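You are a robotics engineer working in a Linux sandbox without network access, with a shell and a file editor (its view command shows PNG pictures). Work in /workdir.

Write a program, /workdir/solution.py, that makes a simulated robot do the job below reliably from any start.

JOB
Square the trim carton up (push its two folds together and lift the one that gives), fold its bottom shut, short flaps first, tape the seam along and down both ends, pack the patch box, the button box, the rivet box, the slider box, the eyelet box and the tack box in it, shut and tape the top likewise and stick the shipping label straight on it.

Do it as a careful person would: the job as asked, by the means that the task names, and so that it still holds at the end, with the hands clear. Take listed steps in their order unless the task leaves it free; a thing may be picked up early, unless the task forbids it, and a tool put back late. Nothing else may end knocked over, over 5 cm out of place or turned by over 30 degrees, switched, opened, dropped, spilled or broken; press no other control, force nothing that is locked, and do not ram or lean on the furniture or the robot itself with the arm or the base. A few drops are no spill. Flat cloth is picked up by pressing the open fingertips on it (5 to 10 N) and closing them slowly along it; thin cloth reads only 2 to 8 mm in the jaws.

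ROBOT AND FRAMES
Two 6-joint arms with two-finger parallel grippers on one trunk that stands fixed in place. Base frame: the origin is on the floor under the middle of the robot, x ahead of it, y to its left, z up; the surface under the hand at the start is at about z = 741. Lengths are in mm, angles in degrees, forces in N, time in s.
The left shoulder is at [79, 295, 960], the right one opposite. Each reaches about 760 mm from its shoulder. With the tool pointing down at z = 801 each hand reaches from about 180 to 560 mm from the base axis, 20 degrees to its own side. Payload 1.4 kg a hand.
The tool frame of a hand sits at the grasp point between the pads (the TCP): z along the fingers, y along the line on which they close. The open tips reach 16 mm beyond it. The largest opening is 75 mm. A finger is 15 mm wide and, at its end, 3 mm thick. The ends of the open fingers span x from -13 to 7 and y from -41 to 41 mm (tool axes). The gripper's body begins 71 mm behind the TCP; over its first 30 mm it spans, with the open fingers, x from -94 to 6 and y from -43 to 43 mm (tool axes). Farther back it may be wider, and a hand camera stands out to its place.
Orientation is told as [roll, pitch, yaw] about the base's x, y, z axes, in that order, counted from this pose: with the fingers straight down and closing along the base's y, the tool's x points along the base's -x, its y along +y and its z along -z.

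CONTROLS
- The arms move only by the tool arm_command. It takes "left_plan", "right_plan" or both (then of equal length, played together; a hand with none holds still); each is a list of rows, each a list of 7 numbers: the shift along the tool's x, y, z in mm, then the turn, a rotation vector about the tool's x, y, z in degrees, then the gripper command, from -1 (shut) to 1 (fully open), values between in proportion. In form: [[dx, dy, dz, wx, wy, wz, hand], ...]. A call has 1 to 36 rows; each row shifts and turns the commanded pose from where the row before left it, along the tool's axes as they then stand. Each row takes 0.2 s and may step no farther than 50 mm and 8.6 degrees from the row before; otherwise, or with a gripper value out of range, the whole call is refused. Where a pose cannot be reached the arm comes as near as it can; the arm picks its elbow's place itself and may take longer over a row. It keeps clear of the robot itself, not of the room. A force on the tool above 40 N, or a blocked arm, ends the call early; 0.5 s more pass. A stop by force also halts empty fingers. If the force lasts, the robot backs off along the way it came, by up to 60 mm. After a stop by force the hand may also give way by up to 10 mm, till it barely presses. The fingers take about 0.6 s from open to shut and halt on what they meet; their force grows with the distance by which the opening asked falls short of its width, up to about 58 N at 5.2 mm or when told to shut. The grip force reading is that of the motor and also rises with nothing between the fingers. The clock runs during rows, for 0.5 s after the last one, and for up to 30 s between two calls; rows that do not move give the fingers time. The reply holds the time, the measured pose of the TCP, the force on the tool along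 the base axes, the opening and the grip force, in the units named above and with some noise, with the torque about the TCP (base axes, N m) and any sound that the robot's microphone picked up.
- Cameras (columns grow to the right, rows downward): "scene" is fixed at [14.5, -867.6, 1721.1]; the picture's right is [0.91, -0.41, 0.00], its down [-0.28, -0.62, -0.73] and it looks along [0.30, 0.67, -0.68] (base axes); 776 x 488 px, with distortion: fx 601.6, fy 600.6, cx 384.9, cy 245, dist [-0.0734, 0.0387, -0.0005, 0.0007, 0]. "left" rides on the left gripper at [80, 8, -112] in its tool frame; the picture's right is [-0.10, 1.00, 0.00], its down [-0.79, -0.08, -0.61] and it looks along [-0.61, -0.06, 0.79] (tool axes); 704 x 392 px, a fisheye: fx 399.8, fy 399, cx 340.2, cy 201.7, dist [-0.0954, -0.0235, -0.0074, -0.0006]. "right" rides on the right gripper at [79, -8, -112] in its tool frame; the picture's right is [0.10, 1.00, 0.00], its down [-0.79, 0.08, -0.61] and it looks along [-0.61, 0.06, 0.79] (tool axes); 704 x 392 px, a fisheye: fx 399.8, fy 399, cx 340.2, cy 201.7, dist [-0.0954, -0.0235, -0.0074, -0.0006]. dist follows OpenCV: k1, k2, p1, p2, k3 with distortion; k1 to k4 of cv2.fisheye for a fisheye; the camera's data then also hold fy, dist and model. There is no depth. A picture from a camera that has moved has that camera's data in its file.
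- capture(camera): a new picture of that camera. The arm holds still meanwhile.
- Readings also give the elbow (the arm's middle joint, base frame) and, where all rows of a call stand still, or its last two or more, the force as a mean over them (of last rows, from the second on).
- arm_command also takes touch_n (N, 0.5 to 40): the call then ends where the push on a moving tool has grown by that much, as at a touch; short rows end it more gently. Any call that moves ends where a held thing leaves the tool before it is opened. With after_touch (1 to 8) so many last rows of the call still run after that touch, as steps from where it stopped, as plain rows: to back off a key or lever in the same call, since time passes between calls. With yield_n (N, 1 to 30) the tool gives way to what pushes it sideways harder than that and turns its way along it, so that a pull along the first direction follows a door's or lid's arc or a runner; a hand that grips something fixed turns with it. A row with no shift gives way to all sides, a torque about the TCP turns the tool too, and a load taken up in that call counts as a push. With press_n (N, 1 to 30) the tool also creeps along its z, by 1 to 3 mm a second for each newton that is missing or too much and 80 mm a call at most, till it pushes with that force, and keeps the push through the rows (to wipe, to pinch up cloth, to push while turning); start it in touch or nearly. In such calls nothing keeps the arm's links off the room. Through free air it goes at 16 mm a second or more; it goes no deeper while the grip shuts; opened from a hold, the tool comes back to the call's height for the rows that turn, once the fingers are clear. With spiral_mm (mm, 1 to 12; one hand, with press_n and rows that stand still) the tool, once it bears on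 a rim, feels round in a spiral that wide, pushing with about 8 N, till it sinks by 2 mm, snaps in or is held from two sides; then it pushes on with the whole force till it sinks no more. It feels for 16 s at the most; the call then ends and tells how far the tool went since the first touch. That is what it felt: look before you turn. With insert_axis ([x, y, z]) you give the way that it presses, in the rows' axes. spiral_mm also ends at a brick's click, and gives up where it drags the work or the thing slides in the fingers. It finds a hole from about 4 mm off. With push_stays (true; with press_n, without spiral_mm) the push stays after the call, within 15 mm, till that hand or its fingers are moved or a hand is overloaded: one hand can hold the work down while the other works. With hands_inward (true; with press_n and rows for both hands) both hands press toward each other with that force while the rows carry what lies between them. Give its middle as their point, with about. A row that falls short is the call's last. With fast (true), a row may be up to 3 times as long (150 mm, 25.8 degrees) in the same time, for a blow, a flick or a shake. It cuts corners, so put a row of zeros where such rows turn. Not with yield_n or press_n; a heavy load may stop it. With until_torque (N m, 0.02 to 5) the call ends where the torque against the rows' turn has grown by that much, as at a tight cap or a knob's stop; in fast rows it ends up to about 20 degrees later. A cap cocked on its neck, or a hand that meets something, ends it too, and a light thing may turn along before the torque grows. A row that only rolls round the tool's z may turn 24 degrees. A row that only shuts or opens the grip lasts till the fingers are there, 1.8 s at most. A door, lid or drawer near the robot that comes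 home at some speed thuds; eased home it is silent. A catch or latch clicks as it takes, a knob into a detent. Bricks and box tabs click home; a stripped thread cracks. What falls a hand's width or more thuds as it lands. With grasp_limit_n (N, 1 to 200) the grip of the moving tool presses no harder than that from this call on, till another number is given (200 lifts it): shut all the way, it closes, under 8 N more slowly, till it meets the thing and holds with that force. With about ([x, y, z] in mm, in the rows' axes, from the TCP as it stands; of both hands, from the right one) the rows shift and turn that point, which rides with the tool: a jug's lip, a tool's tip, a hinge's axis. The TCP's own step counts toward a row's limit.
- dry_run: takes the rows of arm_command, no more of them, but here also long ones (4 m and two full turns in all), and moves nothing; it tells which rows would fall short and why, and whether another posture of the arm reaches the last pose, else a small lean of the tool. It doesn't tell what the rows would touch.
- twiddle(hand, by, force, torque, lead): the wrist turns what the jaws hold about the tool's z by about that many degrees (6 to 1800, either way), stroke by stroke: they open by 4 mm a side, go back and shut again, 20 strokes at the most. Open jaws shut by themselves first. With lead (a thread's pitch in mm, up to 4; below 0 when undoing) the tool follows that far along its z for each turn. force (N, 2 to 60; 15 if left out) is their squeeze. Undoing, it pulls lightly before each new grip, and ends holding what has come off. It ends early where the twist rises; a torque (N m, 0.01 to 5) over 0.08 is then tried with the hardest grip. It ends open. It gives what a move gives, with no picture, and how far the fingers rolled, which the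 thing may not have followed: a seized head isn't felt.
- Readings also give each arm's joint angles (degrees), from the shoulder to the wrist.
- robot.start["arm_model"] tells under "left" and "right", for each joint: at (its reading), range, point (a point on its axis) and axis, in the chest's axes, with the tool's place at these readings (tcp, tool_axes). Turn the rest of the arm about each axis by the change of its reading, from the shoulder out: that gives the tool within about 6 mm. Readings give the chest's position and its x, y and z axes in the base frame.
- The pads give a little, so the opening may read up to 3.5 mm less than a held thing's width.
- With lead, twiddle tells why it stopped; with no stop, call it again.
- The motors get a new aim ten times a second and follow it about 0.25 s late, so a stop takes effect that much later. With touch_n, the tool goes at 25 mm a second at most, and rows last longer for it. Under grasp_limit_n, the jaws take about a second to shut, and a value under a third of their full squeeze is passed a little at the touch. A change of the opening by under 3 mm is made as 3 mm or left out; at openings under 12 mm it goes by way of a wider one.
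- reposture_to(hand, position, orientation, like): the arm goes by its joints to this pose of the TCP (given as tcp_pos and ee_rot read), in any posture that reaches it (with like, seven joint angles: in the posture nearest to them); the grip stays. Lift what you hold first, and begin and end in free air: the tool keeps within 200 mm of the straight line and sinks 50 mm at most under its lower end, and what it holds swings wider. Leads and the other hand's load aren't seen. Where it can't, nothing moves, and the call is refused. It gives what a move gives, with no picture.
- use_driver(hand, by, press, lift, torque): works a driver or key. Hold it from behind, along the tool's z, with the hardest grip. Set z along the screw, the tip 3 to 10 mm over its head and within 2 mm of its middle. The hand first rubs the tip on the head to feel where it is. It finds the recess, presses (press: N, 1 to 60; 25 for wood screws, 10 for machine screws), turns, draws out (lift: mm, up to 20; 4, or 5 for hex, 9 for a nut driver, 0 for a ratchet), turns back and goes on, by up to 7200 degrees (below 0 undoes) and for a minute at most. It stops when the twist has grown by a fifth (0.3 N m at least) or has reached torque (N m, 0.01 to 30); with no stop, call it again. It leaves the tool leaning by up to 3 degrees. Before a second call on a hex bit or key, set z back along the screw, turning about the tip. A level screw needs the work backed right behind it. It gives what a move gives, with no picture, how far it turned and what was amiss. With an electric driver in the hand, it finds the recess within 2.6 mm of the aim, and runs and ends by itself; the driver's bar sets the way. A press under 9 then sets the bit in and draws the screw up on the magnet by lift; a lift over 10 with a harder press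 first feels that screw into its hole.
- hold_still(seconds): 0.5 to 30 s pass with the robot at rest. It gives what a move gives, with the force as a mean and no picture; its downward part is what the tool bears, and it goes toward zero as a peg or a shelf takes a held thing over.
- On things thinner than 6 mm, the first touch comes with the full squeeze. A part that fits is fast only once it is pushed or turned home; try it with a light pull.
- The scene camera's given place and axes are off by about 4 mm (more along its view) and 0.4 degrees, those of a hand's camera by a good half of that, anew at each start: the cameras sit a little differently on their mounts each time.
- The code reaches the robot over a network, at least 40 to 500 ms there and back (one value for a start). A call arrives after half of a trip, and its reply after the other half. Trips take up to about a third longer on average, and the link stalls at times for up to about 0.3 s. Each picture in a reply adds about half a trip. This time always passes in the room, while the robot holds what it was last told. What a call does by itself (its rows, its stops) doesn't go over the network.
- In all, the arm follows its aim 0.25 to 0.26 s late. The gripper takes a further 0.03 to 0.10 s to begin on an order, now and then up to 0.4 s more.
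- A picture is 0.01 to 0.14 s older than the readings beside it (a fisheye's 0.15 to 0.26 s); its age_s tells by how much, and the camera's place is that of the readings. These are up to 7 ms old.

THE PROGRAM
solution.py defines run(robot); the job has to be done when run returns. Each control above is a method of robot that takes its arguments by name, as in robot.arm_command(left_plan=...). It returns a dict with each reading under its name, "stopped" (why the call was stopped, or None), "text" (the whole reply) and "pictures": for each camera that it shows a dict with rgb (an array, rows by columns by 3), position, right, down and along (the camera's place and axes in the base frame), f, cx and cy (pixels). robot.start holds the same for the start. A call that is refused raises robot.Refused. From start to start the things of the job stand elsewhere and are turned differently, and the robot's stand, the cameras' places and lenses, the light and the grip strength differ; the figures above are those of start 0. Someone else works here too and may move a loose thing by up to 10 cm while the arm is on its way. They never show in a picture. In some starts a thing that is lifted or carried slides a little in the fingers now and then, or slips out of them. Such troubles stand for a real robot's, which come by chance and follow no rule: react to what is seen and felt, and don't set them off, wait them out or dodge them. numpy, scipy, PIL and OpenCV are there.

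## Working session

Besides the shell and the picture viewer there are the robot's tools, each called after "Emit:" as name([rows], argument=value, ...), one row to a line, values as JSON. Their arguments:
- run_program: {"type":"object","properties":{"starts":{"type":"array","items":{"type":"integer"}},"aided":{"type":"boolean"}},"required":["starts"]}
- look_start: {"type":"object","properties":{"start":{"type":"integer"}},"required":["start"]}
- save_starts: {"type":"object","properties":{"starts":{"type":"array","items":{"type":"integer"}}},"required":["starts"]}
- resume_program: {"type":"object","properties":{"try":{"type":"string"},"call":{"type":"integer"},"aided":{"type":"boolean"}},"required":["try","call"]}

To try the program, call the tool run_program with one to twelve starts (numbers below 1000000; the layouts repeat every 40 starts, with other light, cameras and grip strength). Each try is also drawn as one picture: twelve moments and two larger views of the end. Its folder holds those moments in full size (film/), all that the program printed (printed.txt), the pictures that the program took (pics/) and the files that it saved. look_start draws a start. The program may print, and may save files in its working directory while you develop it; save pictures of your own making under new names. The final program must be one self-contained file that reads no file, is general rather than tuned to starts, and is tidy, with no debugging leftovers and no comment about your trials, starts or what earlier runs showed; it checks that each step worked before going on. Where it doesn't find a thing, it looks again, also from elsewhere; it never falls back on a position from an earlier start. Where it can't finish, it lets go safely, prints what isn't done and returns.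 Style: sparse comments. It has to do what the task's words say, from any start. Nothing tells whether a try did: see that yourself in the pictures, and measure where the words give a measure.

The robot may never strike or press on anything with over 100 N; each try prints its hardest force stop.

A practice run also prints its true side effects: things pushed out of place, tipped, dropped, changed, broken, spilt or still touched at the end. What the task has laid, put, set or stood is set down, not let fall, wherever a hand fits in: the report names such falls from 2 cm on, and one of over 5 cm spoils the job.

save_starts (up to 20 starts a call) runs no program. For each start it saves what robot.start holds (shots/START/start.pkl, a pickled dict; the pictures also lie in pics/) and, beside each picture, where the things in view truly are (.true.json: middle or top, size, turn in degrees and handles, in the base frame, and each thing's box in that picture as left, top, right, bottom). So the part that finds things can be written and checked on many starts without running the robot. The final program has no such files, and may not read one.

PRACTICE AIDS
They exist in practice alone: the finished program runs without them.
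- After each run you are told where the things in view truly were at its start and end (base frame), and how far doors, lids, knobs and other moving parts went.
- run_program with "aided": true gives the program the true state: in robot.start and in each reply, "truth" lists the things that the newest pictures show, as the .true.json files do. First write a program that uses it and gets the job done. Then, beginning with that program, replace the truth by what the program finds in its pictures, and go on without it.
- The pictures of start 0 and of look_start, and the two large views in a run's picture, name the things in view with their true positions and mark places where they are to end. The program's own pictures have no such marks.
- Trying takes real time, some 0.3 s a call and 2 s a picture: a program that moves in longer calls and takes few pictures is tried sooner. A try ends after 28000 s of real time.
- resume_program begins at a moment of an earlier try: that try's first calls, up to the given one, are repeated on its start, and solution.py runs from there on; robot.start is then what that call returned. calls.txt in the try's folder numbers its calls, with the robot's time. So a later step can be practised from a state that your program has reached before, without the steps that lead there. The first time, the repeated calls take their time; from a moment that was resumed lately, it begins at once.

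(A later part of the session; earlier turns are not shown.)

View /workdir/tmp/card.png

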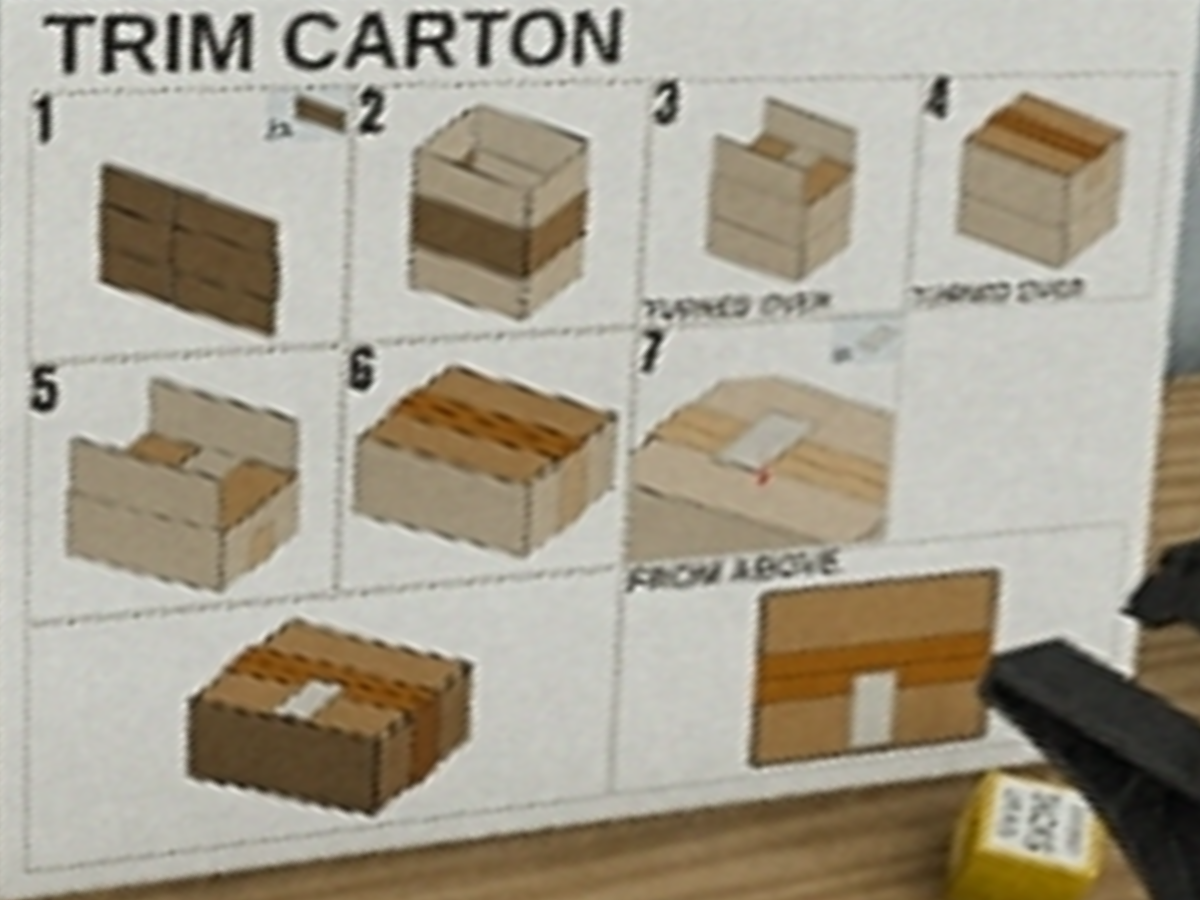

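```bash
cd /workdir; cat > base.py <<'EOF'
import math
import numpy as np
import cv2
from scipy.spatial.transform import Rotation as Rot

R_DOWN = np.diag([-1.0, 1.0, -1.0])
EZ = np.array([0.0, 0.0, 1.0])
SIDES = ("left", "right")


def V(*a):
    return np.array(a, float)


def unit(v):
    v = np.asarray(v, float)
    return v / np.linalg.norm(v)


def turn(axis, deg):
    return Rot.from_rotvec(unit(axis) * math.radians(deg)).as_matrix()


def rz(deg):
    return turn(EZ, deg)


def rpy(r, p, y):
    return Rot.from_euler("xyz", [r, p, y], degrees=True).as_matrix() @ R_DOWN


def to_rpy(R):
    return Rot.from_matrix(R @ R_DOWN.T).as_euler("xyz", degrees=True)


def rotvec(R):
    return np.degrees(Rot.from_matrix(R).as_rotvec())


def from_rotvec(w):
    return Rot.from_rotvec(np.radians(w)).as_matrix()


def axes(z, x):
    """Tool orientation with fingers along z and the camera side toward x."""
    z = unit(z)
    x = unit(np.asarray(x, float) - z * np.dot(x, z))
    return np.column_stack([x, np.cross(z, x), z])


def wrap(a, period=360.0):
    return (a + period / 2) % period - period / 2


class Kin:
    """Forward and inverse kinematics of one arm, base frame."""
    J = [0, 1, 3, 4, 5, 6]

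    def __init__(self, model, chest):
        self.at = np.array(model["at"])[self.J]
        self.lim = np.array(model["range"])[self.J]
        self.pt = np.array(model["point"])[self.J] + chest
        self.ax = np.array([unit(model["axis"][j]) for j in self.J])
        self.tcp = np.array(model["tcp"]) + chest
        self.R0 = Rot.from_matrix(np.array(model["tool_axes"]).T).as_matrix()
        self.K = [np.array([[0, -a[2], a[1]], [a[2], 0, -a[0]], [-a[1], a[0], 0]]) for a in self.ax]

    def chain(self, q):
        R, t = np.eye(3), np.zeros(3)
        pts, axs = [], []
        for i in range(6):
            pts.append(R @ self.pt[i] + t)
            axs.append(R @ self.ax[i])
            a = math.radians(q[i] - self.at[i])
            Ri = np.eye(3) + math.sin(a) * self.K[i] + (1 - math.cos(a)) * self.K[i] @ self.K[i]
            t = t + R @ (self.pt[i] - Ri @ self.pt[i])
            R = R @ Ri
        return R @ self.tcp + t, R @ self.R0, np.array(pts), np.array(axs)

    def jac(self, q):
        p, R, pts, axs = self.chain(q)
        return p, R, np.vstack([np.cross(axs, p - pts).T, axs.T])

    def ik(self, p, R, q, n=40):
        q = np.array(q, float)
        W = V(1, 1, 1, 200, 200, 200)
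        for _ in range(n):
            pc, Rc, J = self.jac(q)
            e = np.r_[p - pc, Rot.from_matrix(R @ Rc.T).as_rotvec()] * W
            if np.abs(e).max() < 0.05:
                break
            J = J * W[:, None]
            dq = np.degrees(np.linalg.solve(J.T @ J + 50 * np.eye(6), J.T @ e))
            q = np.clip(q + dq * min(1, 25 / np.abs(dq).max()), self.lim[:, 0], self.lim[:, 1])
        return q, float(np.linalg.norm(e))

    def margin(self, q):
        return float(np.minimum(q - self.lim[:, 0], self.lim[:, 1] - q).min())
EOF
cat > explore.py <<'EOF'


class Bot:
    def __init__(self, robot):
        self.r = robot
        self.last = robot.start
        self.cmd = {s: self.pose(s) for s in SIDES}
        self.grip = {s: self.last[s + "_grip_width"] / 37.5 - 1 for s in SIDES}

    def pose(self, s):
        return np.array(self.last[s + "_tcp_pos"], float), rpy(*self.last[s + "_ee_rot"])

    def rows(self, s, path):
        p, R = self.cmd[s]
        out = []
        for p2, R2, g in path:
            out.append([float(x) for x in np.r_[R.T @ (p2 - p), rotvec(R.T @ R2), np.clip(g,-1,1)]])
            p, R = p2, R2
        self.cmd[s] = (p, R)
        self.grip[s] = g
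        return out

    def line(self, a, b, g, n):
        w = rotvec(a[1].T @ b[1])
        return [(a[0] + (b[0] - a[0]) * k / n, a[1] @ from_rotvec(w * k / n), g) for k in range(1, n + 1)]

    def go(self, left=None, right=None, step=35, **kw):
        tg = {s: t for s, t in (("left", left), ("right", right)) if t is not None}
        n = 1
        for s, t in tg.items():
            n = max(n, math.ceil(np.linalg.norm(t[0] - self.cmd[s][0]) / step), math.ceil(np.linalg.norm(rotvec(t[1].T @ self.cmd[s][1])) / 8))
        paths = {s: self.line(self.cmd[s], t, t[2] if len(t) > 2 else self.grip[s], n) for s, t in tg.items()}
        for i in range(0, n, 36):
            self.last = self.r.arm_command(**{s + "_plan": self.rows(s, paths[s][i:i + 36]) for s in tg}, **kw)
        for s in tg:
            p, R = self.pose(s)
            print(s, "cmd", self.cmd[s][0].round(1), to_rpy(self.cmd[s][1]).round(1), "err", (p - self.cmd[s][0]).round(1), rotvec(R @ self.cmd[s][1].T).round(1), "F", self.last[s + "_force"], self.last["stopped"])
        return self.last


def run(robot):
    np.set_printoptions(suppress=True)
    print([m for m in dir(robot) if not m.startswith('_')])
    b = Bot(robot)
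    r = b.go(right=(V(300, -300, 1000), rpy(0, 0, 0)))
    print(r.keys(), r["text"], list(r["pictures"]))
    for k in range(3):
        b.go(right=(V(300, -300, 1000), rpy(0, 0, 0)))
    robot.capture(camera="scene")
    b.go(right=(V(400, -500, 1000), rpy(0, 0, -50)))
    robot.capture(camera="right")
    b.go(right=(V(250, -560, 930), rpy(0, 20, -50)))
    robot.capture(camera="right")
    b.go(right=(V(380, -620, 900), rpy(0, 20, -50)))
    robot.capture(camera="right")
    b.go(right=(V(500, -340, 930), rpy(0, 0, 0)))
    robot.capture(camera="right")
    b.go(right=(V(540, -50, 900), rpy(0, -35, 0)))
    robot.capture(camera="right")
    print(robot.dry_run(right_plan=[[0,0,-400,0,0,0,1],[0,0,-400,0,0,0,1]]))
EOF
cat base.py explore.py > solution.py
```

```text
(no output)
```

Emit:
run_program(starts=[0], aided=true)

```text
start 0: the program ran to its end; ended at 14 s after 16 calls; force stops 0; side effects: none; picture: runs/003_start0/film.png
truly, at the start (base frame, mm): trim carton middle [466.0, -51.0, 743.0], turned -84.0 degrees; patch box middle [420.0, 376.0, 758.0], turned -73.0 degrees; trim carton inside top [422.0, -55.0, 829.0], turned -84.0 degrees; button box middle [430.0, 225.0, 757.0], turned -72.0 degrees; rivet box middle [296.0, 271.0, 755.0], turned 54.0 degrees; slider box middle [338.0, 183.0, 755.0], turned -52.0 degrees; eyelet box middle [531.0, 209.0, 754.0], turned -103.0 degrees; tack box middle [624.0, 232.0, 754.0], turned -42.0 degrees; shipping label middle [613.0, -339.0, 815.0], turned -113.0 degrees; trim carton left bottom flap middle [373.0, -25.0, 750.0], turned to 0.0 degrees (shut 90.0, open 0.0); trim carton front bottom flap middle [373.0, -60.0, 743.0], turned to 0.0 degrees (shut 90.0, open 0.0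); trim carton left wall middle [463.0, -16.0, 750.0], turned to 2.0 degrees (shut 90.0, open 0.0); trim carton back bottom flap middle [391.0, -229.0, 753.0], turned to 0.0 degrees (shut 90.0, open 0.0); trim carton right bottom flap middle [398.0, -264.0, 746.0], turned to -0.0 degrees (shut 90.0, open 0.0); trim carton back wall middle [484.0, -219.0, 753.0], turned to 178.0 degrees (shut 90.0, open 0.0); trim carton left top flap middle [552.0, -6.0, 750.0], turned to 0.0 degrees (shut 90.0, open 0.0)
truly, at the end (base frame, mm): trim carton middle [466.0, -51.0, 743.0], turned -84.0 degrees; patch box middle [420.0, 376.0, 758.0], turned -73.0 degrees; trim carton inside top [422.0, -55.0, 829.0], turned -84.0 degrees; button box middle [430.0, 225.0, 757.0], turned -72.0 degrees; rivet box middle [296.0, 271.0, 755.0], turned 54.0 degrees; slider box middle [338.0, 183.0, 755.0], turned -52.0 degrees; eyelet box middle [531.0, 209.0, 754.0], turned -103.0 degrees; tack box middle [624.0, 232.0, 754.0], turned -42.0 degrees; shipping label middle [613.0, -339.0, 815.0], turned -113.0 degrees; trim carton left bottom flap middle [373.0, -25.0, 750.0], turned to 0.0 degrees (shut 90.0, open 0.0); trim carton front bottom flap middle [373.0, -60.0, 743.0], turned to 0.0 degrees (shut 90.0, open 0.0); trim carton left wall middle [463.0, -16.0, 750.0], turned to 2.0 degrees (shut 90.0, open 0.0); trim carton left top flap middle [552.0, -6.0, 750.0], turned to 0.0 degrees (shut 90.0, open 0.0); trim carton front top flap middle [560.0, -41.0, 743.0], turned to 0.0 degrees (shut 90.0, open 0.0); trim carton back bottom flap middle [391.0, -229.0, 753.0], turned to 0.0 degrees (shut 90.0, open 0.0); trim carton back wall middle [484.0, -219.0, 753.0], turned to 178.0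 degrees (shut 90.0, open 0.0)
truly, parts that move: trim carton left bottom flap turns from 90 (shut) to 0 (open) degrees: 0 at the start, 0 to 0 on the way, 0 at the end; trim carton front bottom flap turns from 90 (shut) to 0 (open) degrees: 0 at the start, 0 to 0 on the way, 0 at the end; trim carton left wall turns from 90 (shut) to 0 (open) degrees: 2 at the start, 2 to 2 on the way, 2 at the end; trim carton back bottom flap turns from 90 (shut) to 0 (open) degrees: 0 at the start, 0 to 0 on the way, 0 at the end; trim carton right bottom flap turns from 90 (shut) to 0 (open) degrees: -0 at the start, -0 to -0 on the way, -0 at the end; trim carton back wall turns from 90 (shut) to 0 (open) degrees: 178 at the start, 178 to 178 on the way, 178 at the end; trim carton left top flap turns from 90 (shut) to 0 (open) degrees: 0 at the start, 0 to 0 on the way, 0 at the end; trim carton right wall turns from 90 (shut) to 0 (open) degrees: 2 at the start, 2 to 2 on the way, 2 at the end
t': 0, 'foot_top_z': [740.0, 776.0]}, {'name': 'trim carton inside', 'top': [422.0, -55.0, 829.0], 'size': [228.0, 158.0], 'yaw': -84.0}, {'name': 'button box', 'centre': [430.0, 225.0, 757.0], 'size': [65.0, 45.0, 34.0], 'yaw': -72.0, 'tilt': 0, 'foot_top_z': [740.0, 774.0]}, {'name': 'rivet box', 'centre': [296.0, 271.0, 755.0], 'size': [60.0, 42.0, 30.0], 'yaw': 54.0, 'tilt': 0, 'foot_top_z': [740.0, 770.0]}, {'name': 'slider box', 'centre': [338.0, 183.0, 755.0], 'size': [60.0, 42.0, 30.0], 'yaw': -52.0, 'tilt': 0, 'foot_top_z': [740.0, 770.0]}, {'name': 'eyelet box', 'centre': [531.0, 209.0, 754.0], 'size': [55.0, 40.0, 28.0], 'yaw': -103.0, 'tilt': 0, 'foot_top_z': [740.0, 768.0]}, {'name': 'tack box', 'centre': [624.0, 232.0, 754.0], 'size': [55.0, 40.0, 28.0], 'yaw': -42.0, 'tilt':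 0, 'foot_top_z': [740.0, 768.0]}, {'name': 'shipping label', 'centre': [613.0, -339.0, 815.0], 'size': [76.0, 44.0, 0.0], 'yaw': -113.0, 'tilt': 0, 'foot_top_z': [815.0, 816.0]}, {'name': 'trim carton left bottom flap', 'centre': [373.0, -25.0, 750.0], 'handles': [[342.0, -56.0, 751.0]], 'moves': 'turns', 'axis': [0.1, -0.99, 0.03], 'pivot': [416.0, -20.0, 750.0], 'now': 0.0, 'shut_open': [90.0, 0.0]}, {'name': 'trim carton front bottom flap', 'centre': [373.0, -60.0, 743.0], 'handles': [[334.0, -25.0, 743.0]], 'moves': 'turns', 'axis': [-0.1, 0.99, 0.0], 'pivot': [416.0, -56.0, 743.0], 'now': 0.0, 'shut_open': [90.0, 0.0]}, {'name': 'trim carton left wall', 'centre': [463.0, -16.0, 750.0], 'moves': 'turns', 'axis': [-0.99, -0.1, 0.0], 'pivot': [472.0, -100.0, 751.0], 'now': 2.0, 'shut_open': [90.0, 0.0]}, {'name': 'trim carton left top flap', 'centre': [552.0, -6.0, 750.0], 'handles': [[587.0, -3.0, 750.0]], 'moves': 'turns', 'axis': [-0.1, 0.99, -0.03], 'pivot': [509.0, -11.0, 750.0], 'now': 0.0, 'shut_open': [90.0, 0.0]}, {'name': 'trim carton front top flap', 'centre': [560.0, -41.0, 743.0], 'handles': [[594.0, -37.0, 743.0]], 'moves': 'turns', 'axis': [0.1, -0.99, 0.0], 'pivot': [517.0, -45.0, 743.0], 'now': 0.0, 'shut_open': [90.0, 0.0]}, {'name': 'trim carton back bottom flap', 'centre': [391.0, -229.0, 753.0], 'handles': [[360.0, -272.0, 753.0]], 'moves': 'turns', 'axis': [0.1, -0.99, 0.0], 'pivot': [434.0, -225.0, 753.0], 'now': 0.0, 'shut_open': [90.0, 0.0]}, {'name': 'trim carton back wall', 'centre': [484.0, -219.0, 753.0], 'moves': 'turns', 'axis': [-0.99, -0.1, 0.0], 'pivot': [496.0, -339.0, 751.0], 'now': 178.0, 'shut_open': [90.0, 0.0]}], 'pictures': {}}
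```

```bash
cd /workdir; ls runs/003_start0 runs/003_start0/*/; cut -c1-400 runs/003_start0/printed.txt; cat runs/003_start0/calls.txt | cut -c1-200
cat > mont.py <<'EOF'
import sys,cv2,numpy as np,glob
# usage: mont.py out cols scale files...
out,cols,sc=sys.argv[1],int(sys.argv[2]),float(sys.argv[3])
fs=sys.argv[4:]
ims=[cv2.imread(f) for f in fs]
h=max(i.shape[0] for i in ims); w=max(i.shape[1] for i in ims)
res=[]
for f,i in zip(fs,ims):
    c=np.zeros((h,w,3),np.uint8); c[:i.shape[0],:i.shape[1]]=i
    c=cv2.resize(c,None,fx=sc,fy=sc,interpolation=cv2.INTER_CUBIC if sc>1 else cv2.INTER_AREA)
    cv2.putText(c,f.split('/')[-1][:-4],(4,16),0,0.5,(0,255,255),1)
    res.append(c)
while len(res)%cols: res.append(res[0]*0)
cv2.imwrite(out,np.vstack([np.hstack(res[k:k+cols]) for k in range(0,len(res),cols)]))
EOF
python3 mont.py tmp/a.png 2 1 runs/003_start0/pics/*.png
```

```text
runs/003_start0:
calls.txt
film
film.png
pics
printed.txt
solution.py

runs/003_start0/film/:
00_0s.png
01_0s.png
02_4s.png
03_4s.png
04_4s.png
05_4s.png
06_11s.png
07_11s.png
08_11s.png
09_11s.png
10_14s.png
11_14s.png

runs/003_start0/pics/:
000_left.json
000_left.png
000_right.json
000_right.png
000_scene.json
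000_scene.png
005_scene.json
005_scene.png
007_right.json
007_right.png
009_right.json
009_right.png
011_right.json
011_right.png
014_right.json
014_right.png
016_right.json
016_right.png
['Refused', 'start']
right cmd [ 300. -300. 1000.] [0. 0. 0.] err [ 1.2 -2.6 -3.2] [-0.5  0.5 -0.1] F [1.3, 0.7, -1.3] None
dict_keys(['stopped', 'text', 'time_s', 'left_tcp_pos', 'left_ee_rot', 'left_force', 'left_torque', 'left_grip_width', 'left_finger_force', 'left_joint angles', 'left_elbow', 'right_tcp_pos', 'right_ee_rot', 'right_force', 'right_torque', 'right_grip_width', 'right_finger_force', 'right_joint angles', 'right_elbow', "right joints allow a turn about the tool's z of", 'chest position', 'chest axes',
left_tcp_pos: [329.7, 217.9, 957.6]
left_ee_rot: [0.0, -0.1, 0.2]
left_force: [0.4, 0.3, -0.6]
left_torque: [0.0, -0.02, -0.03]
left_grip_width: 75.0
left_finger_force: 0.0
left_joint angles: [14.7, 11.4, 0.0, 97.0, 71.4, 90.0, 14.8]
left_elbow: [130.0, 281.9, 1218.9]
right_tcp_pos: [301.2, -302.6, 996.8]
right_ee_rot: [-0.5, 0.5, -0.1]
right_force: [1.3, 0.7, -1.3]
right_torque: [-0.05, -0.03, -0.06]
right_grip_width: 75.0
right_finger_force: 0.1
right_joint angles: [-0.2, 3.4, 0.0, 97.4, 79.8, 90.5, -0.1]
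right_elbow: [95.9, -300.0, 1224.1]
right joints allow a turn about the tool's z of: [120.0, -120.0]
chest position: [0.1, -0.0, 960.1]
chest axes: [[1.0, 0.0, 0.0], [0.0, 1.0, 0.0], [0.0, 0.0, 1.0]] []
right cmd [ 300. -300. 1000.] [-0.  0. -0.] err [ 1.2 -2.5 -3.2] [-0.5  0.5 -0.1] F [0.8, 0.3, -1.5] None
right cmd [ 300. -300. 1000.] [0. 0. 0.] err [ 1.2 -2.5 -3.2] [-0.5  0.5 -0.1] F [0.3, 1.0, -1.4] None
right cmd [ 300. -300. 1000.] [0. 0. 0.] err [ 1.2 -2.5 -3.2] [-0.5  0.5 -0.1] F [0.5, -0.2, -1.1] None
right cmd [ 400. -500. 1000.] [  0.   0. -50.] err [-18.   38.1   0.1] [-1.  -1.1  9.8] F [-6.8, 3.2, -3.9] None
right cmd [ 250. -560.  930.] [ -0.  20. -50.] err [ 3.4 15.6  4.6] [-2.4 -2.2  8.8] F [0.1, 0.0, 0.6] None
right cmd [ 380. -620.  900.] [  0.  20. -50.] err [-121.5   74.1   28.2] [-2.1 -1.9  9. ] F [-2.6, 2.2, -0.9] None
right cmd [ 500. -340.  930.] [-0.  0.  0.] err [-175.7   95.6   22.2] [-1.1 -1.3  9.3] F [-4.2, -1.0, -2.1] None
right cmd [540. -50. 900.] [ -0. -35.  -0.] err [-221.2   95.2   15.2] [-1.3 -0.7  9.4] F [-2.2, -4.3, 0.2] None
{'stopped': None, 'text': 'right hand would fall short: row 1, 2 (row 1: joint 4 at its end (1 is at the shoulder); short by 180.0 mm and 0.0 degrees; no clear posture reaches the last pose from here)', 'right hand would fall short': 'row 1, 2 (row 1: joint 4 at its end (1 is at the shoulder); short by 180.0 mm and 0.0 degrees; no clear posture reaches the last pose from here)', 'truth': [{'name':
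1 2.2 s arm_command
2 2.9 s arm_command
3 3.7 s arm_command
4 4.4 s arm_command
5 4.5 s capture
6 6.3 s arm_command
7 6.3 s capture
8 8.1 s arm_command
9 8.2 s capture
10 9.0 s arm_command
11 9.0 s capture
12 11.4 s arm_command
13 11.5 s capture
14 13.9 s arm_command
15 14.0 s capture
16 14.1 s dry_run
```

View /workdir/tmp/a.png

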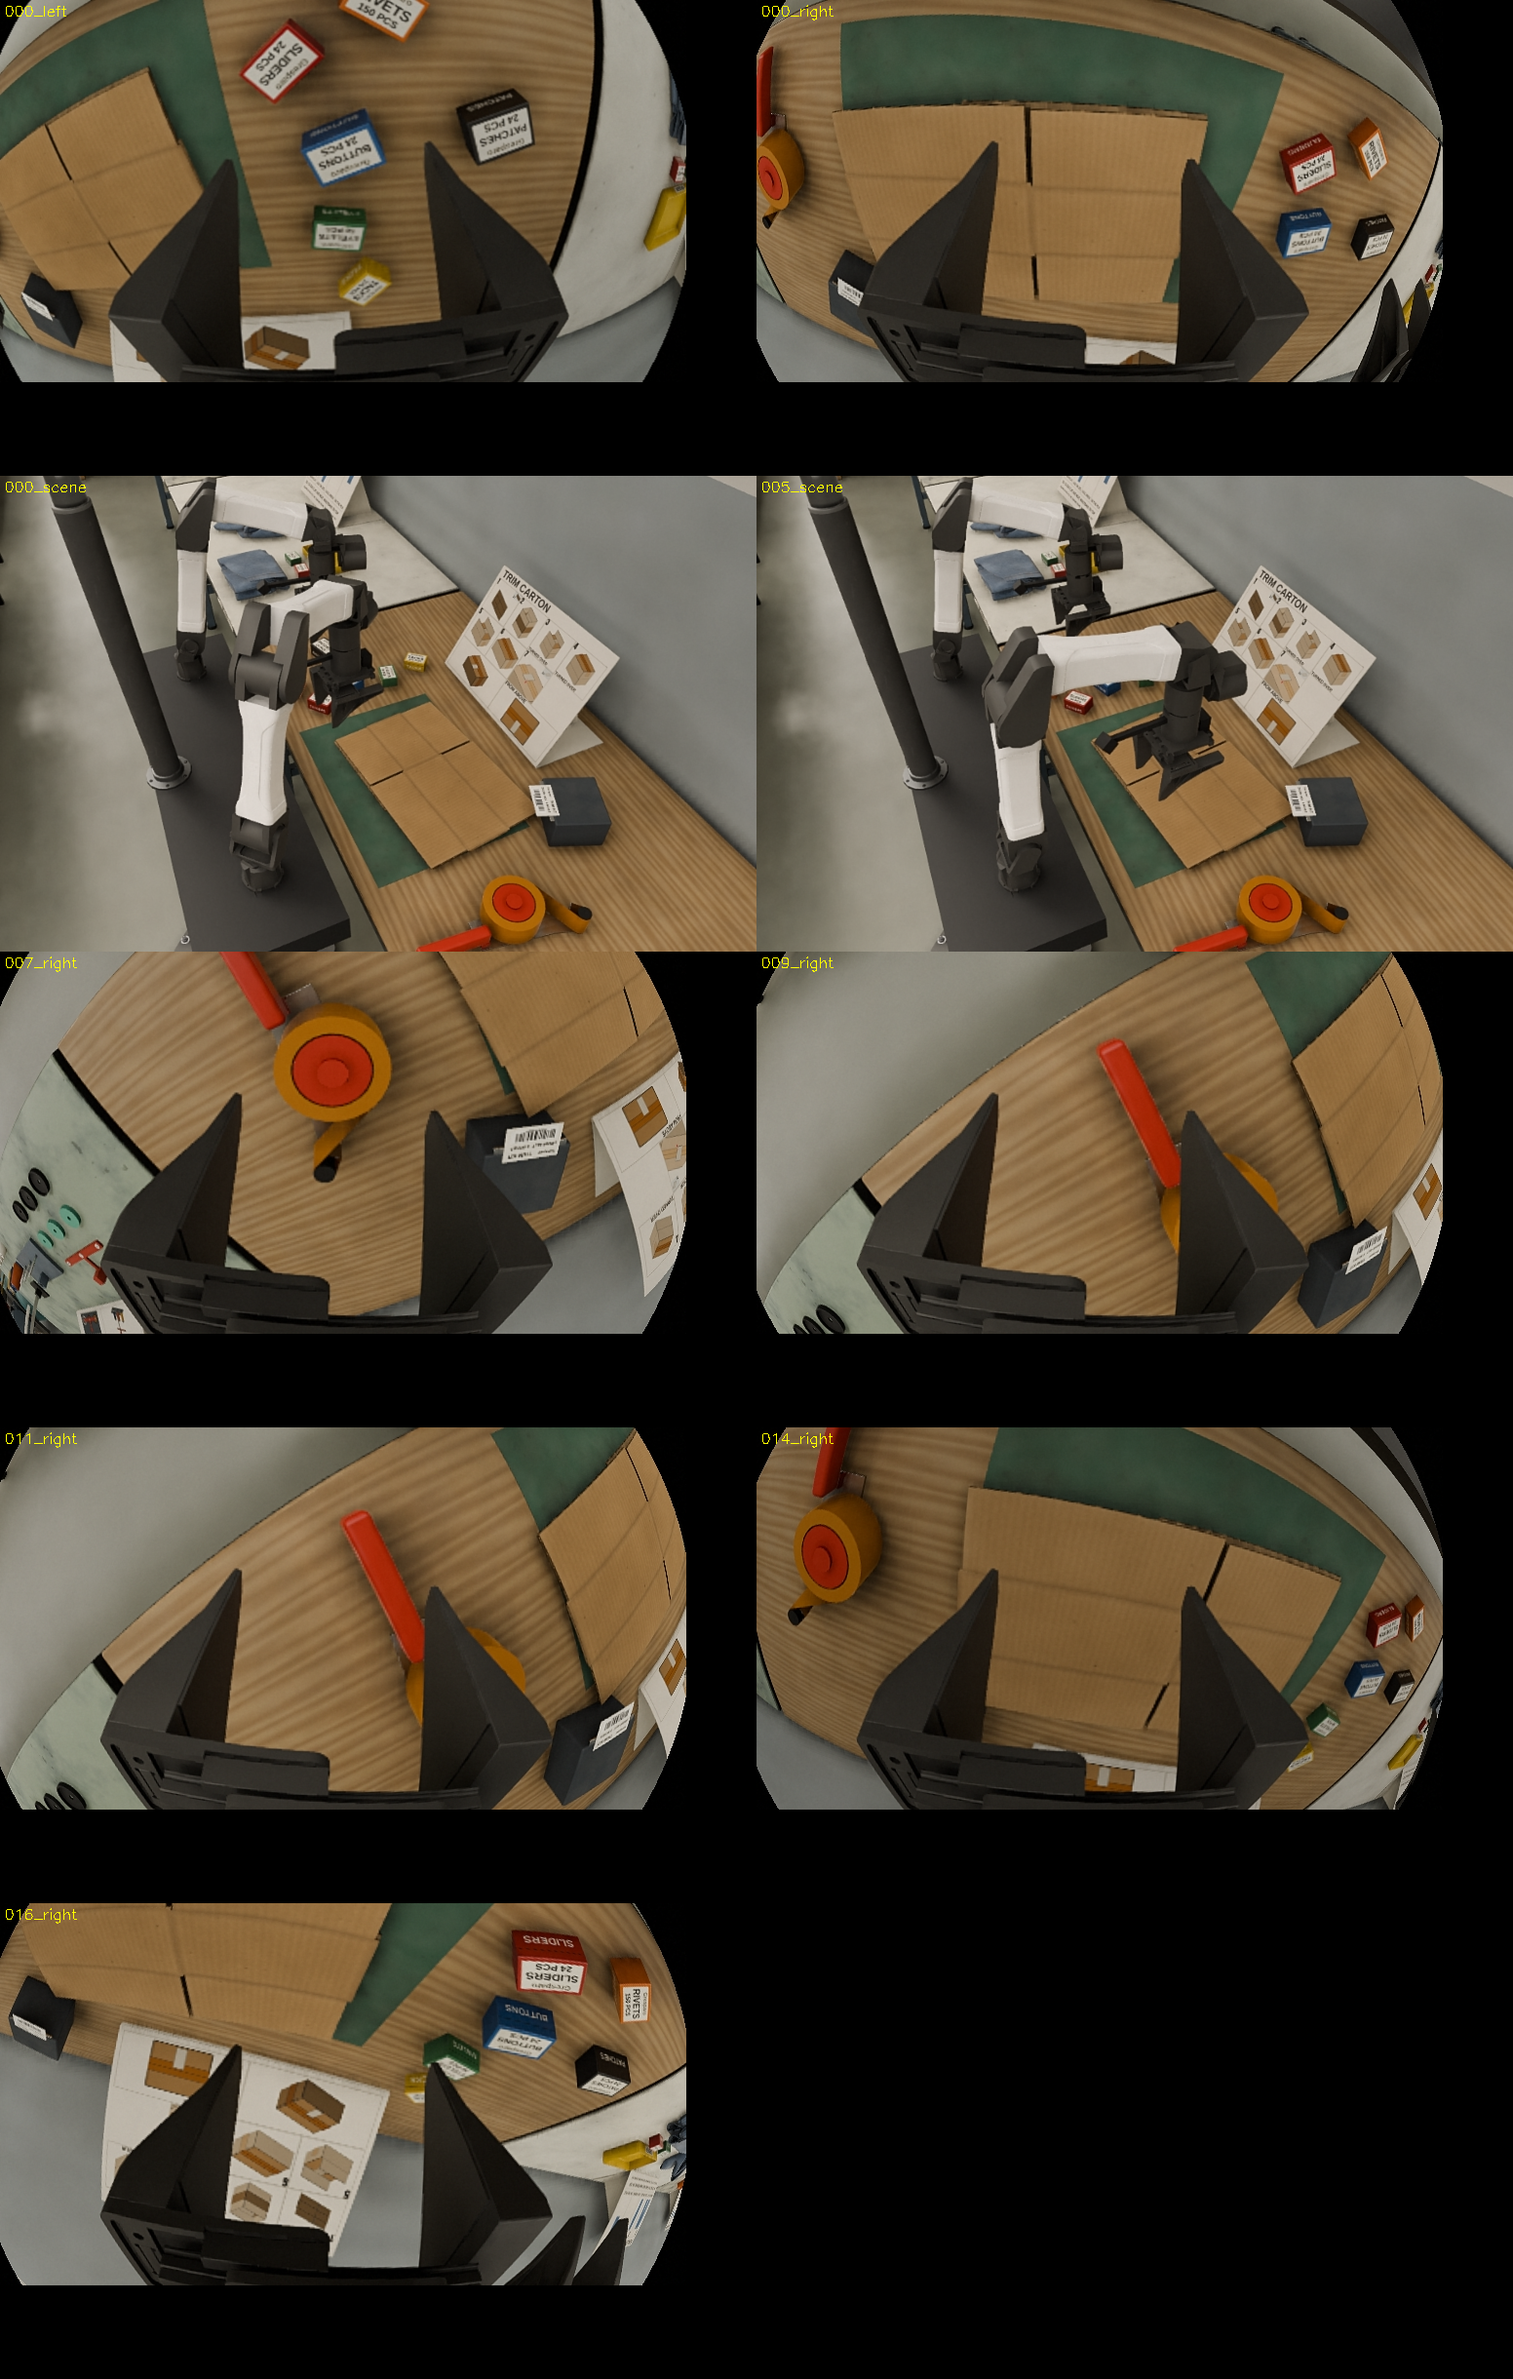

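```bash
cd /workdir; cat > crop.py <<'EOF'
import sys,cv2,numpy as np
# usage: crop.py out scale file:x0,y0,x1,y1 ...
out,sc=sys.argv[1],float(sys.argv[2])
res=[]
for a in sys.argv[3:]:
    f,b=a.split(':'); x0,y0,x1,y1=map(int,b.split(','))
    res.append(cv2.resize(cv2.imread(f)[y0:y1,x0:x1],None,fx=sc,fy=sc,interpolation=cv2.INTER_CUBIC))
h=max(r.shape[0] for r in res)
cv2.imwrite(out,np.hstack([np.pad(r,((0,h-r.shape[0]),(0,4),(0,0))) for r in res]))
EOF
P=runs/003_start0/pics; python3 crop.py tmp/a.png 3.5 $P/007_right.png:210,0,410,250 $P/005_scene.png:420,390,620,488; ls -la runs/003_start0/film; python3 -c "
import cv2
print(cv2.imread('/workdir/runs/003_start0/film/10_14s.png').shape,cv2.imread('/workdir/runs/003_start0/film.png').shape)"
```

```text
total 3336
drwxr-xr-x 2 agent agent   4096 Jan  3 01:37 .
drwxr-xr-x 4 agent agent   4096 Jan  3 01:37 ..
-rw-r--r-- 1 agent agent 287414 Jan  1  1970 00_0s.png
-rw-r--r-- 1 agent agent 287414 Jan  1  1970 01_0s.png
-rw-r--r-- 1 agent agent 283895 Jan  1  1970 02_4s.png
-rw-r--r-- 1 agent agent 283895 Jan  1  1970 03_4s.png
-rw-r--r-- 1 agent agent 283895 Jan  1  1970 04_4s.png
-rw-r--r-- 1 agent agent 283895 Jan  1  1970 05_4s.png
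-rw-r--r-- 1 agent agent 270684 Jan  1  1970 06_11s.png
-rw-r--r-- 1 agent agent 270684 Jan  1  1970 07_11s.png
-rw-r--r-- 1 agent agent 270684 Jan  1  1970 08_11s.png
-rw-r--r-- 1 agent agent 270684 Jan  1  1970 09_11s.png
-rw-r--r-- 1 agent agent 288753 Jan  1  1970 10_14s.png
-rw-r--r-- 1 agent agent 288753 Jan  1  1970 11_14s.png
(400, 640, 3) (1000, 1280, 3)
```

View /workdir/tmp/a.png

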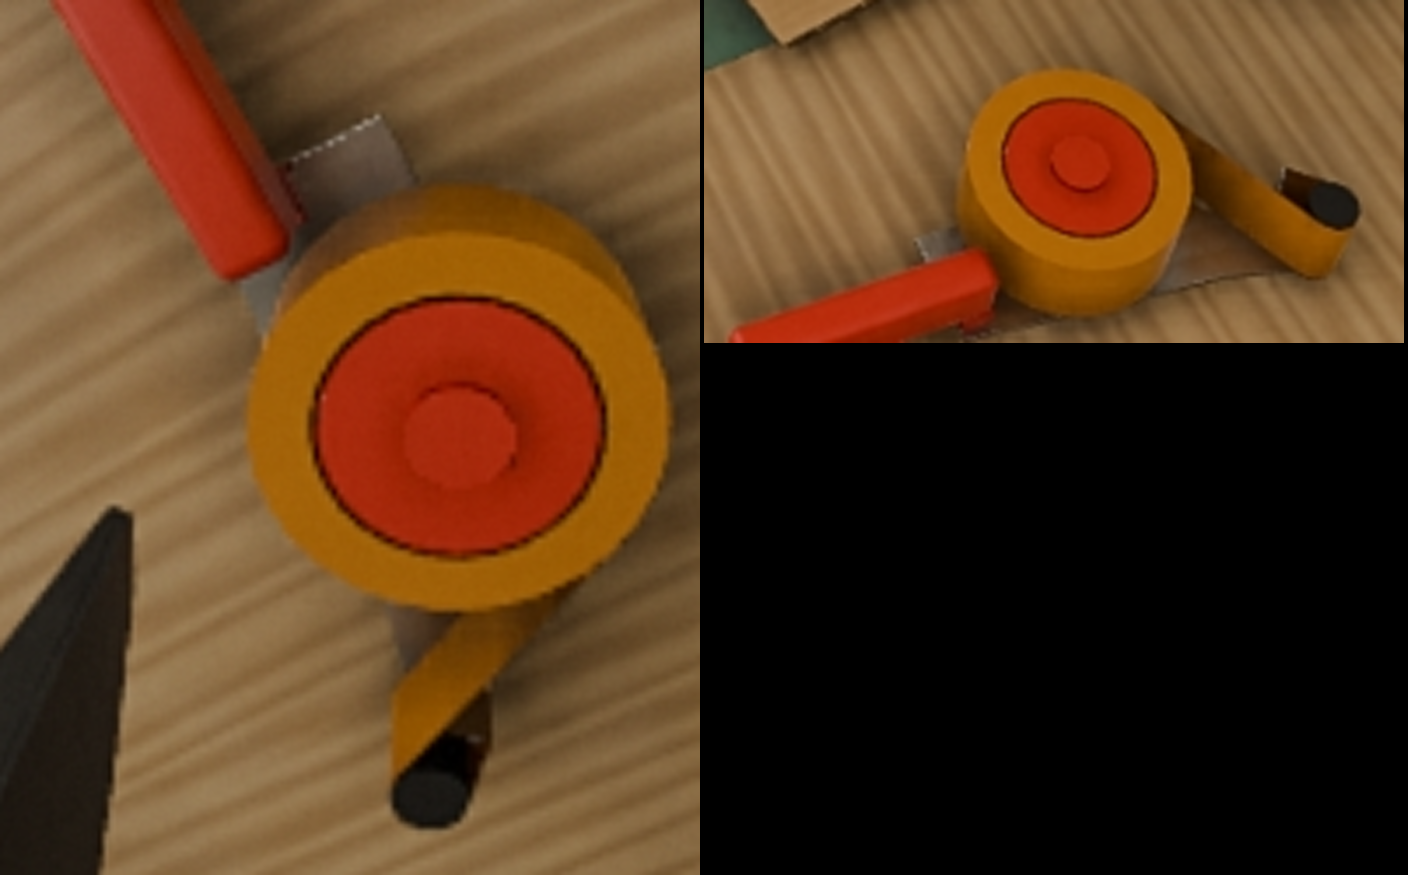

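View /workdir/runs/003_start0/film.png

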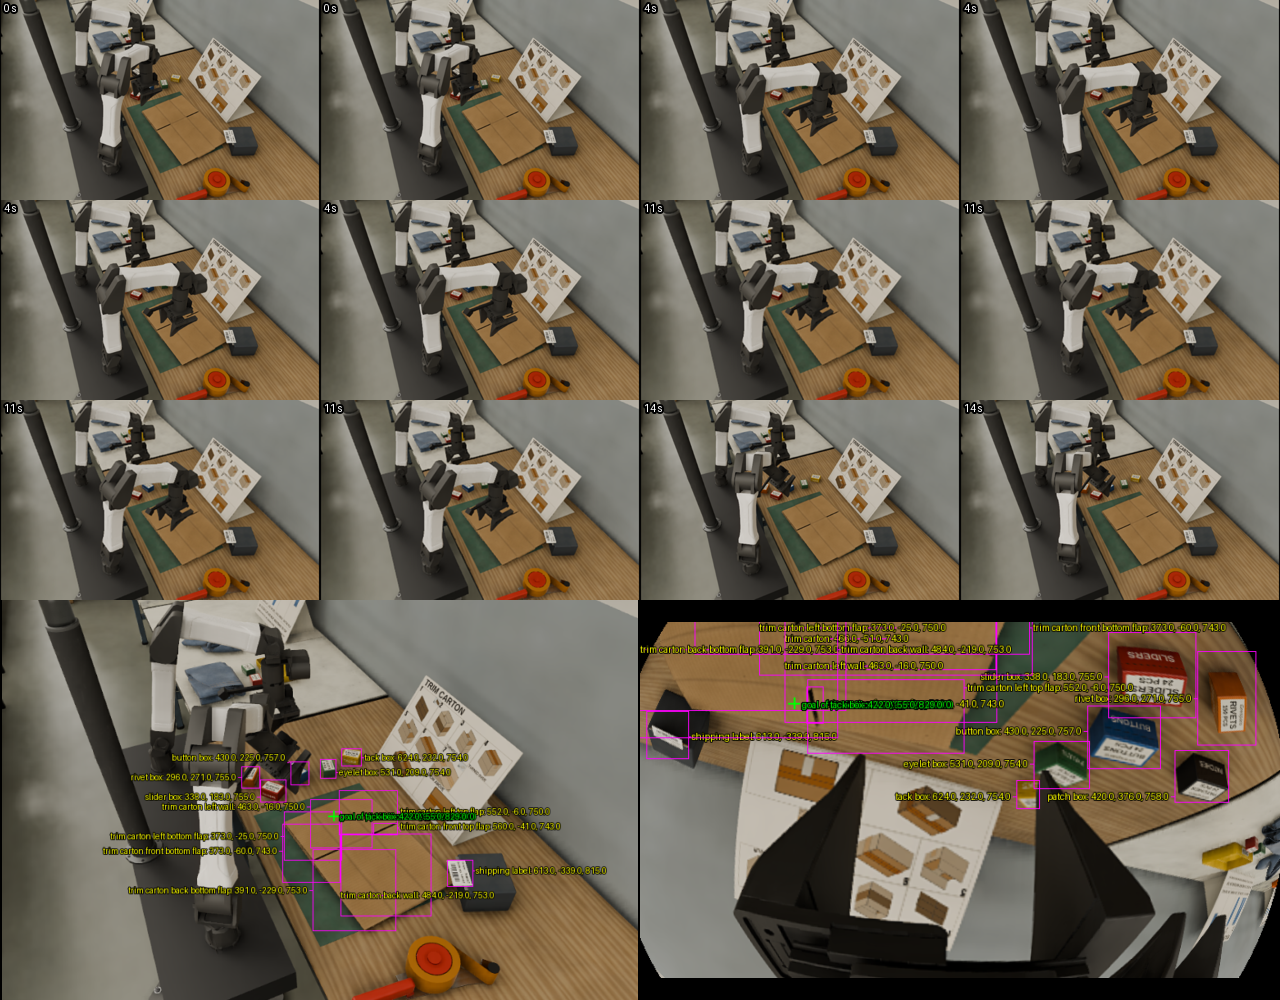

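```bash
cd /workdir; cat >> base.py <<'EOF'


class Cam:
    """One picture with its camera model; R's columns are right, down, along."""

    def __init__(self, pic):
        self.rgb = np.asarray(pic["rgb"])
        self.p = np.array(pic["position"], float)
        self.R = Rot.from_matrix(np.column_stack([pic["right"], pic["down"], pic["along"]])).as_matrix()
        self.f = V(pic["f"], pic.get("fy", pic["f"]))
        self.c = V(pic["cx"], pic["cy"])
        self.k = np.array(pic["dist"], float)
        self.fish = pic["model"] == "fisheye"
        self.h, self.w = self.rgb.shape[:2]

    def local(self, X):
        k = self.k
        if self.fish:
            r = np.hypot(X[..., 0], X[..., 1]) + 1e-9
            t = np.arctan2(r, X[..., 2])
            t2 = np.minimum(t, 1.25) ** 2
            d = t * (1 + t2 * (k[0] + t2 * (k[1] + t2 * (k[2] + t2 * k[3]))))
            return X[..., :2] * (d / r)[..., None] * self.f + self.c
        z = np.maximum(X[..., 2], 1.0)
        x, y = X[..., 0] / z, X[..., 1] / z
        r2 = np.minimum(x * x + y * y, 1.5)
        s = 1 + r2 * (k[0] + r2 * (k[1] + r2 * k[4]))
        u = x * s + 2 * k[2] * x * y + k[3] * (r2 + 2 * x * x)
        v = y * s + k[2] * (r2 + 2 * y * y) + 2 * k[3] * x * y
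        return np.stack([u, v], -1) * self.f + self.c

    def project(self, P):
        return self.local((np.asarray(P, float) - self.p) @ self.R)

    def rays(self, uv):
        uv = np.asarray(uv, float)
        K = np.array([[self.f[0], 0, self.c[0]], [0, self.f[1], self.c[1]], [0, 0, 1]])
        fn = cv2.fisheye.undistortPoints if self.fish else cv2.undistortPoints
        xy = fn(uv.reshape(-1, 1, 2), K, self.k).reshape(uv.shape)
        d = np.concatenate([xy, np.ones(xy.shape[:-1] + (1,))], -1) @ self.R.T
        return d / np.linalg.norm(d, axis=-1, keepdims=True)

    def hit(self, uv, z):
        d = self.rays(uv)
        return self.p + d * ((z - self.p[2]) / d[..., 2])[..., None]

    def sample(self, P, img=None):
        uv = self.project(P).astype(np.float32)
        return cv2.remap(self.rgb if img is None else img, uv[..., 0], uv[..., 1], cv2.INTER_LINEAR)
EOF
cat > dev.py <<'EOF'
import json,pickle,glob
from base import *
def load(f):
    f=f[:-4] if f.endswith('.png') else f
    d=json.load(open(f+'.json')); d['rgb']=cv2.imread(f+'.png')[:,:,::-1].copy(); return Cam(d)
def start(s): return pickle.load(open(f'/workdir/shots/{s}/start.pkl','rb'))
def truth(s):
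    T={}
    for c in ['scene','left','right']:
        for t in json.load(open(f'/workdir/shots/{s}/pics/000_{c}.true.json'))['things']: T[t['name']]=t
    return T
def top(cam,z,x0,x1,y0,y1,res=1.0,grid=0):
    xs=np.arange(x1,x0,-res); ys=np.arange(y1,y0,-res)
    X,Y=np.meshgrid(xs,ys,indexing='ij')
    im=cam.sample(np.stack([X,Y,X*0+z],-1)).copy()
    if grid:
        for x in range(int(np.ceil(x0/grid)*grid),int(x1),grid):
            r=int((x1-x)/res); im[r:r+1,::4]=(0,255,255); cv2.putText(im,str(x),(0,r),0,0.35,(255,255,0),1)
        for y in range(int(np.ceil(y0/grid)*grid),int(y1),grid):
            c=int((y1-y)/res); im[::4,c:c+1]=(0,255,255); cv2.putText(im,str(y),(c,10),0,0.35,(255,255,0),1)
    return im
def save(f,ims,cols=None):
    if not isinstance(ims,list): ims=[ims]
    cols=cols or len(ims)
    ims=[np.dstack([i]*3) if i.ndim==2 else i for i in ims]
    h=max(i.shape[0] for i in ims); w=max(i.shape[1] for i in ims)
    ims=[np.pad(i,((0,h-i.shape[0]+2),(0,w-i.shape[1]+2),(0,0))) for i in ims]
    while len(ims)%cols: ims.append(ims[0]*0)
    cv2.imwrite(f,np.vstack([np.hstack(ims[k:k+cols]) for k in range(0,len(ims),cols)])[:,:,::-1])
_d=start(0)
KIN={s:Kin(_d['arm_model'][s],np.array(_d['chest position'])) for s in SIDES}
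def reach(s,p,R):
    k=KIN[s]; best=None
    sg=1 if s=='right' else -1
    b=math.degrees(math.atan2(p[1]+300*sg,p[0]-60))*sg
    for q0 in ([b,30,90,50,90,0],[b,50,110,-20,90,0],[b,20,130,-40,90,0],[b-30,40,100,20,50,0],[b+30,40,100,20,130,0]):
        q,e=k.ik(p,R,q0)
        if best is None or e<best[1]-0.1: best=(q,e)
        if e<0.2: break
    return best
np.set_printoptions(suppress=True,precision=1,linewidth=200)
EOF
python3 -c "
from dev import *
for s in SIDES:
    d=start(3); q=np.array(d[s+'_joint angles'])[Kin.J]
    print(KIN[s].chain(q)[0],d[s+'_tcp_pos'])
print('tool down: max radial reach vs z, pitch (right arm, along +x)')
for pitch in [30,15,0,-15,-30,-45,-60,-75,-90]:
    o=[]
    for z in [750,800,850,900,950,1000,1050,1100]:
        ok=[x for x in range(100,860,20) if reach('right',V(x,-300,z),rpy(0,pitch,0))[1]<0.5]
        o.append((ok[0],ok[-1]) if ok else None)
    print(pitch,o)
ims=[]
for s in range(20):
    c=Cam(start(s)['pictures']['scene'])
    im=top(c,770,50,1000,-1100,700,5,200); cv2.putText(im,str(s),(150,30),0,0.7,(255,0,255),2); ims.append(im)
save('tmp/a.png',ims,4)
"
```

```text
[251.3 477.1 993.8] [251.6, 477.0, 993.8]
[ 305.1 -136.1  958.3] [305.0, -135.9, 958.4]
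tool down: max radial reach vs z, pitch (right arm, along +x)
30 [(100, 400), (100, 400), (100, 360), (100, 320), (100, 220), None, None, None]
15 [(100, 480), (100, 480), (100, 460), (100, 420), (100, 360), None, None, None]
0 [(120, 540), (100, 540), (100, 520), (100, 500), (100, 460), (160, 400), None, None]
-15 [(180, 600), (120, 600), (100, 580), (100, 580), (100, 560), (140, 520), (180, 460), None]
-30 [(260, 660), (220, 660), (140, 660), (100, 640), (100, 620), (120, 600), (140, 560), (180, 520)]
-45 [(320, 720), (300, 720), (200, 720), (180, 700), (140, 680), (100, 660), (120, 640), (140, 600)]
-60 [(400, 780), (360, 780), (340, 780), (240, 760), (220, 760), (180, 740), (100, 700), (100, 680)]
-75 [(540, 800), (480, 800), (400, 800), (380, 800), (280, 800), (260, 780), (220, 760), (140, 740)]
-90 [(660, 800), (640, 820), (600, 820), (540, 820), (400, 820), (300, 820), (280, 800), (240, 800)]
```

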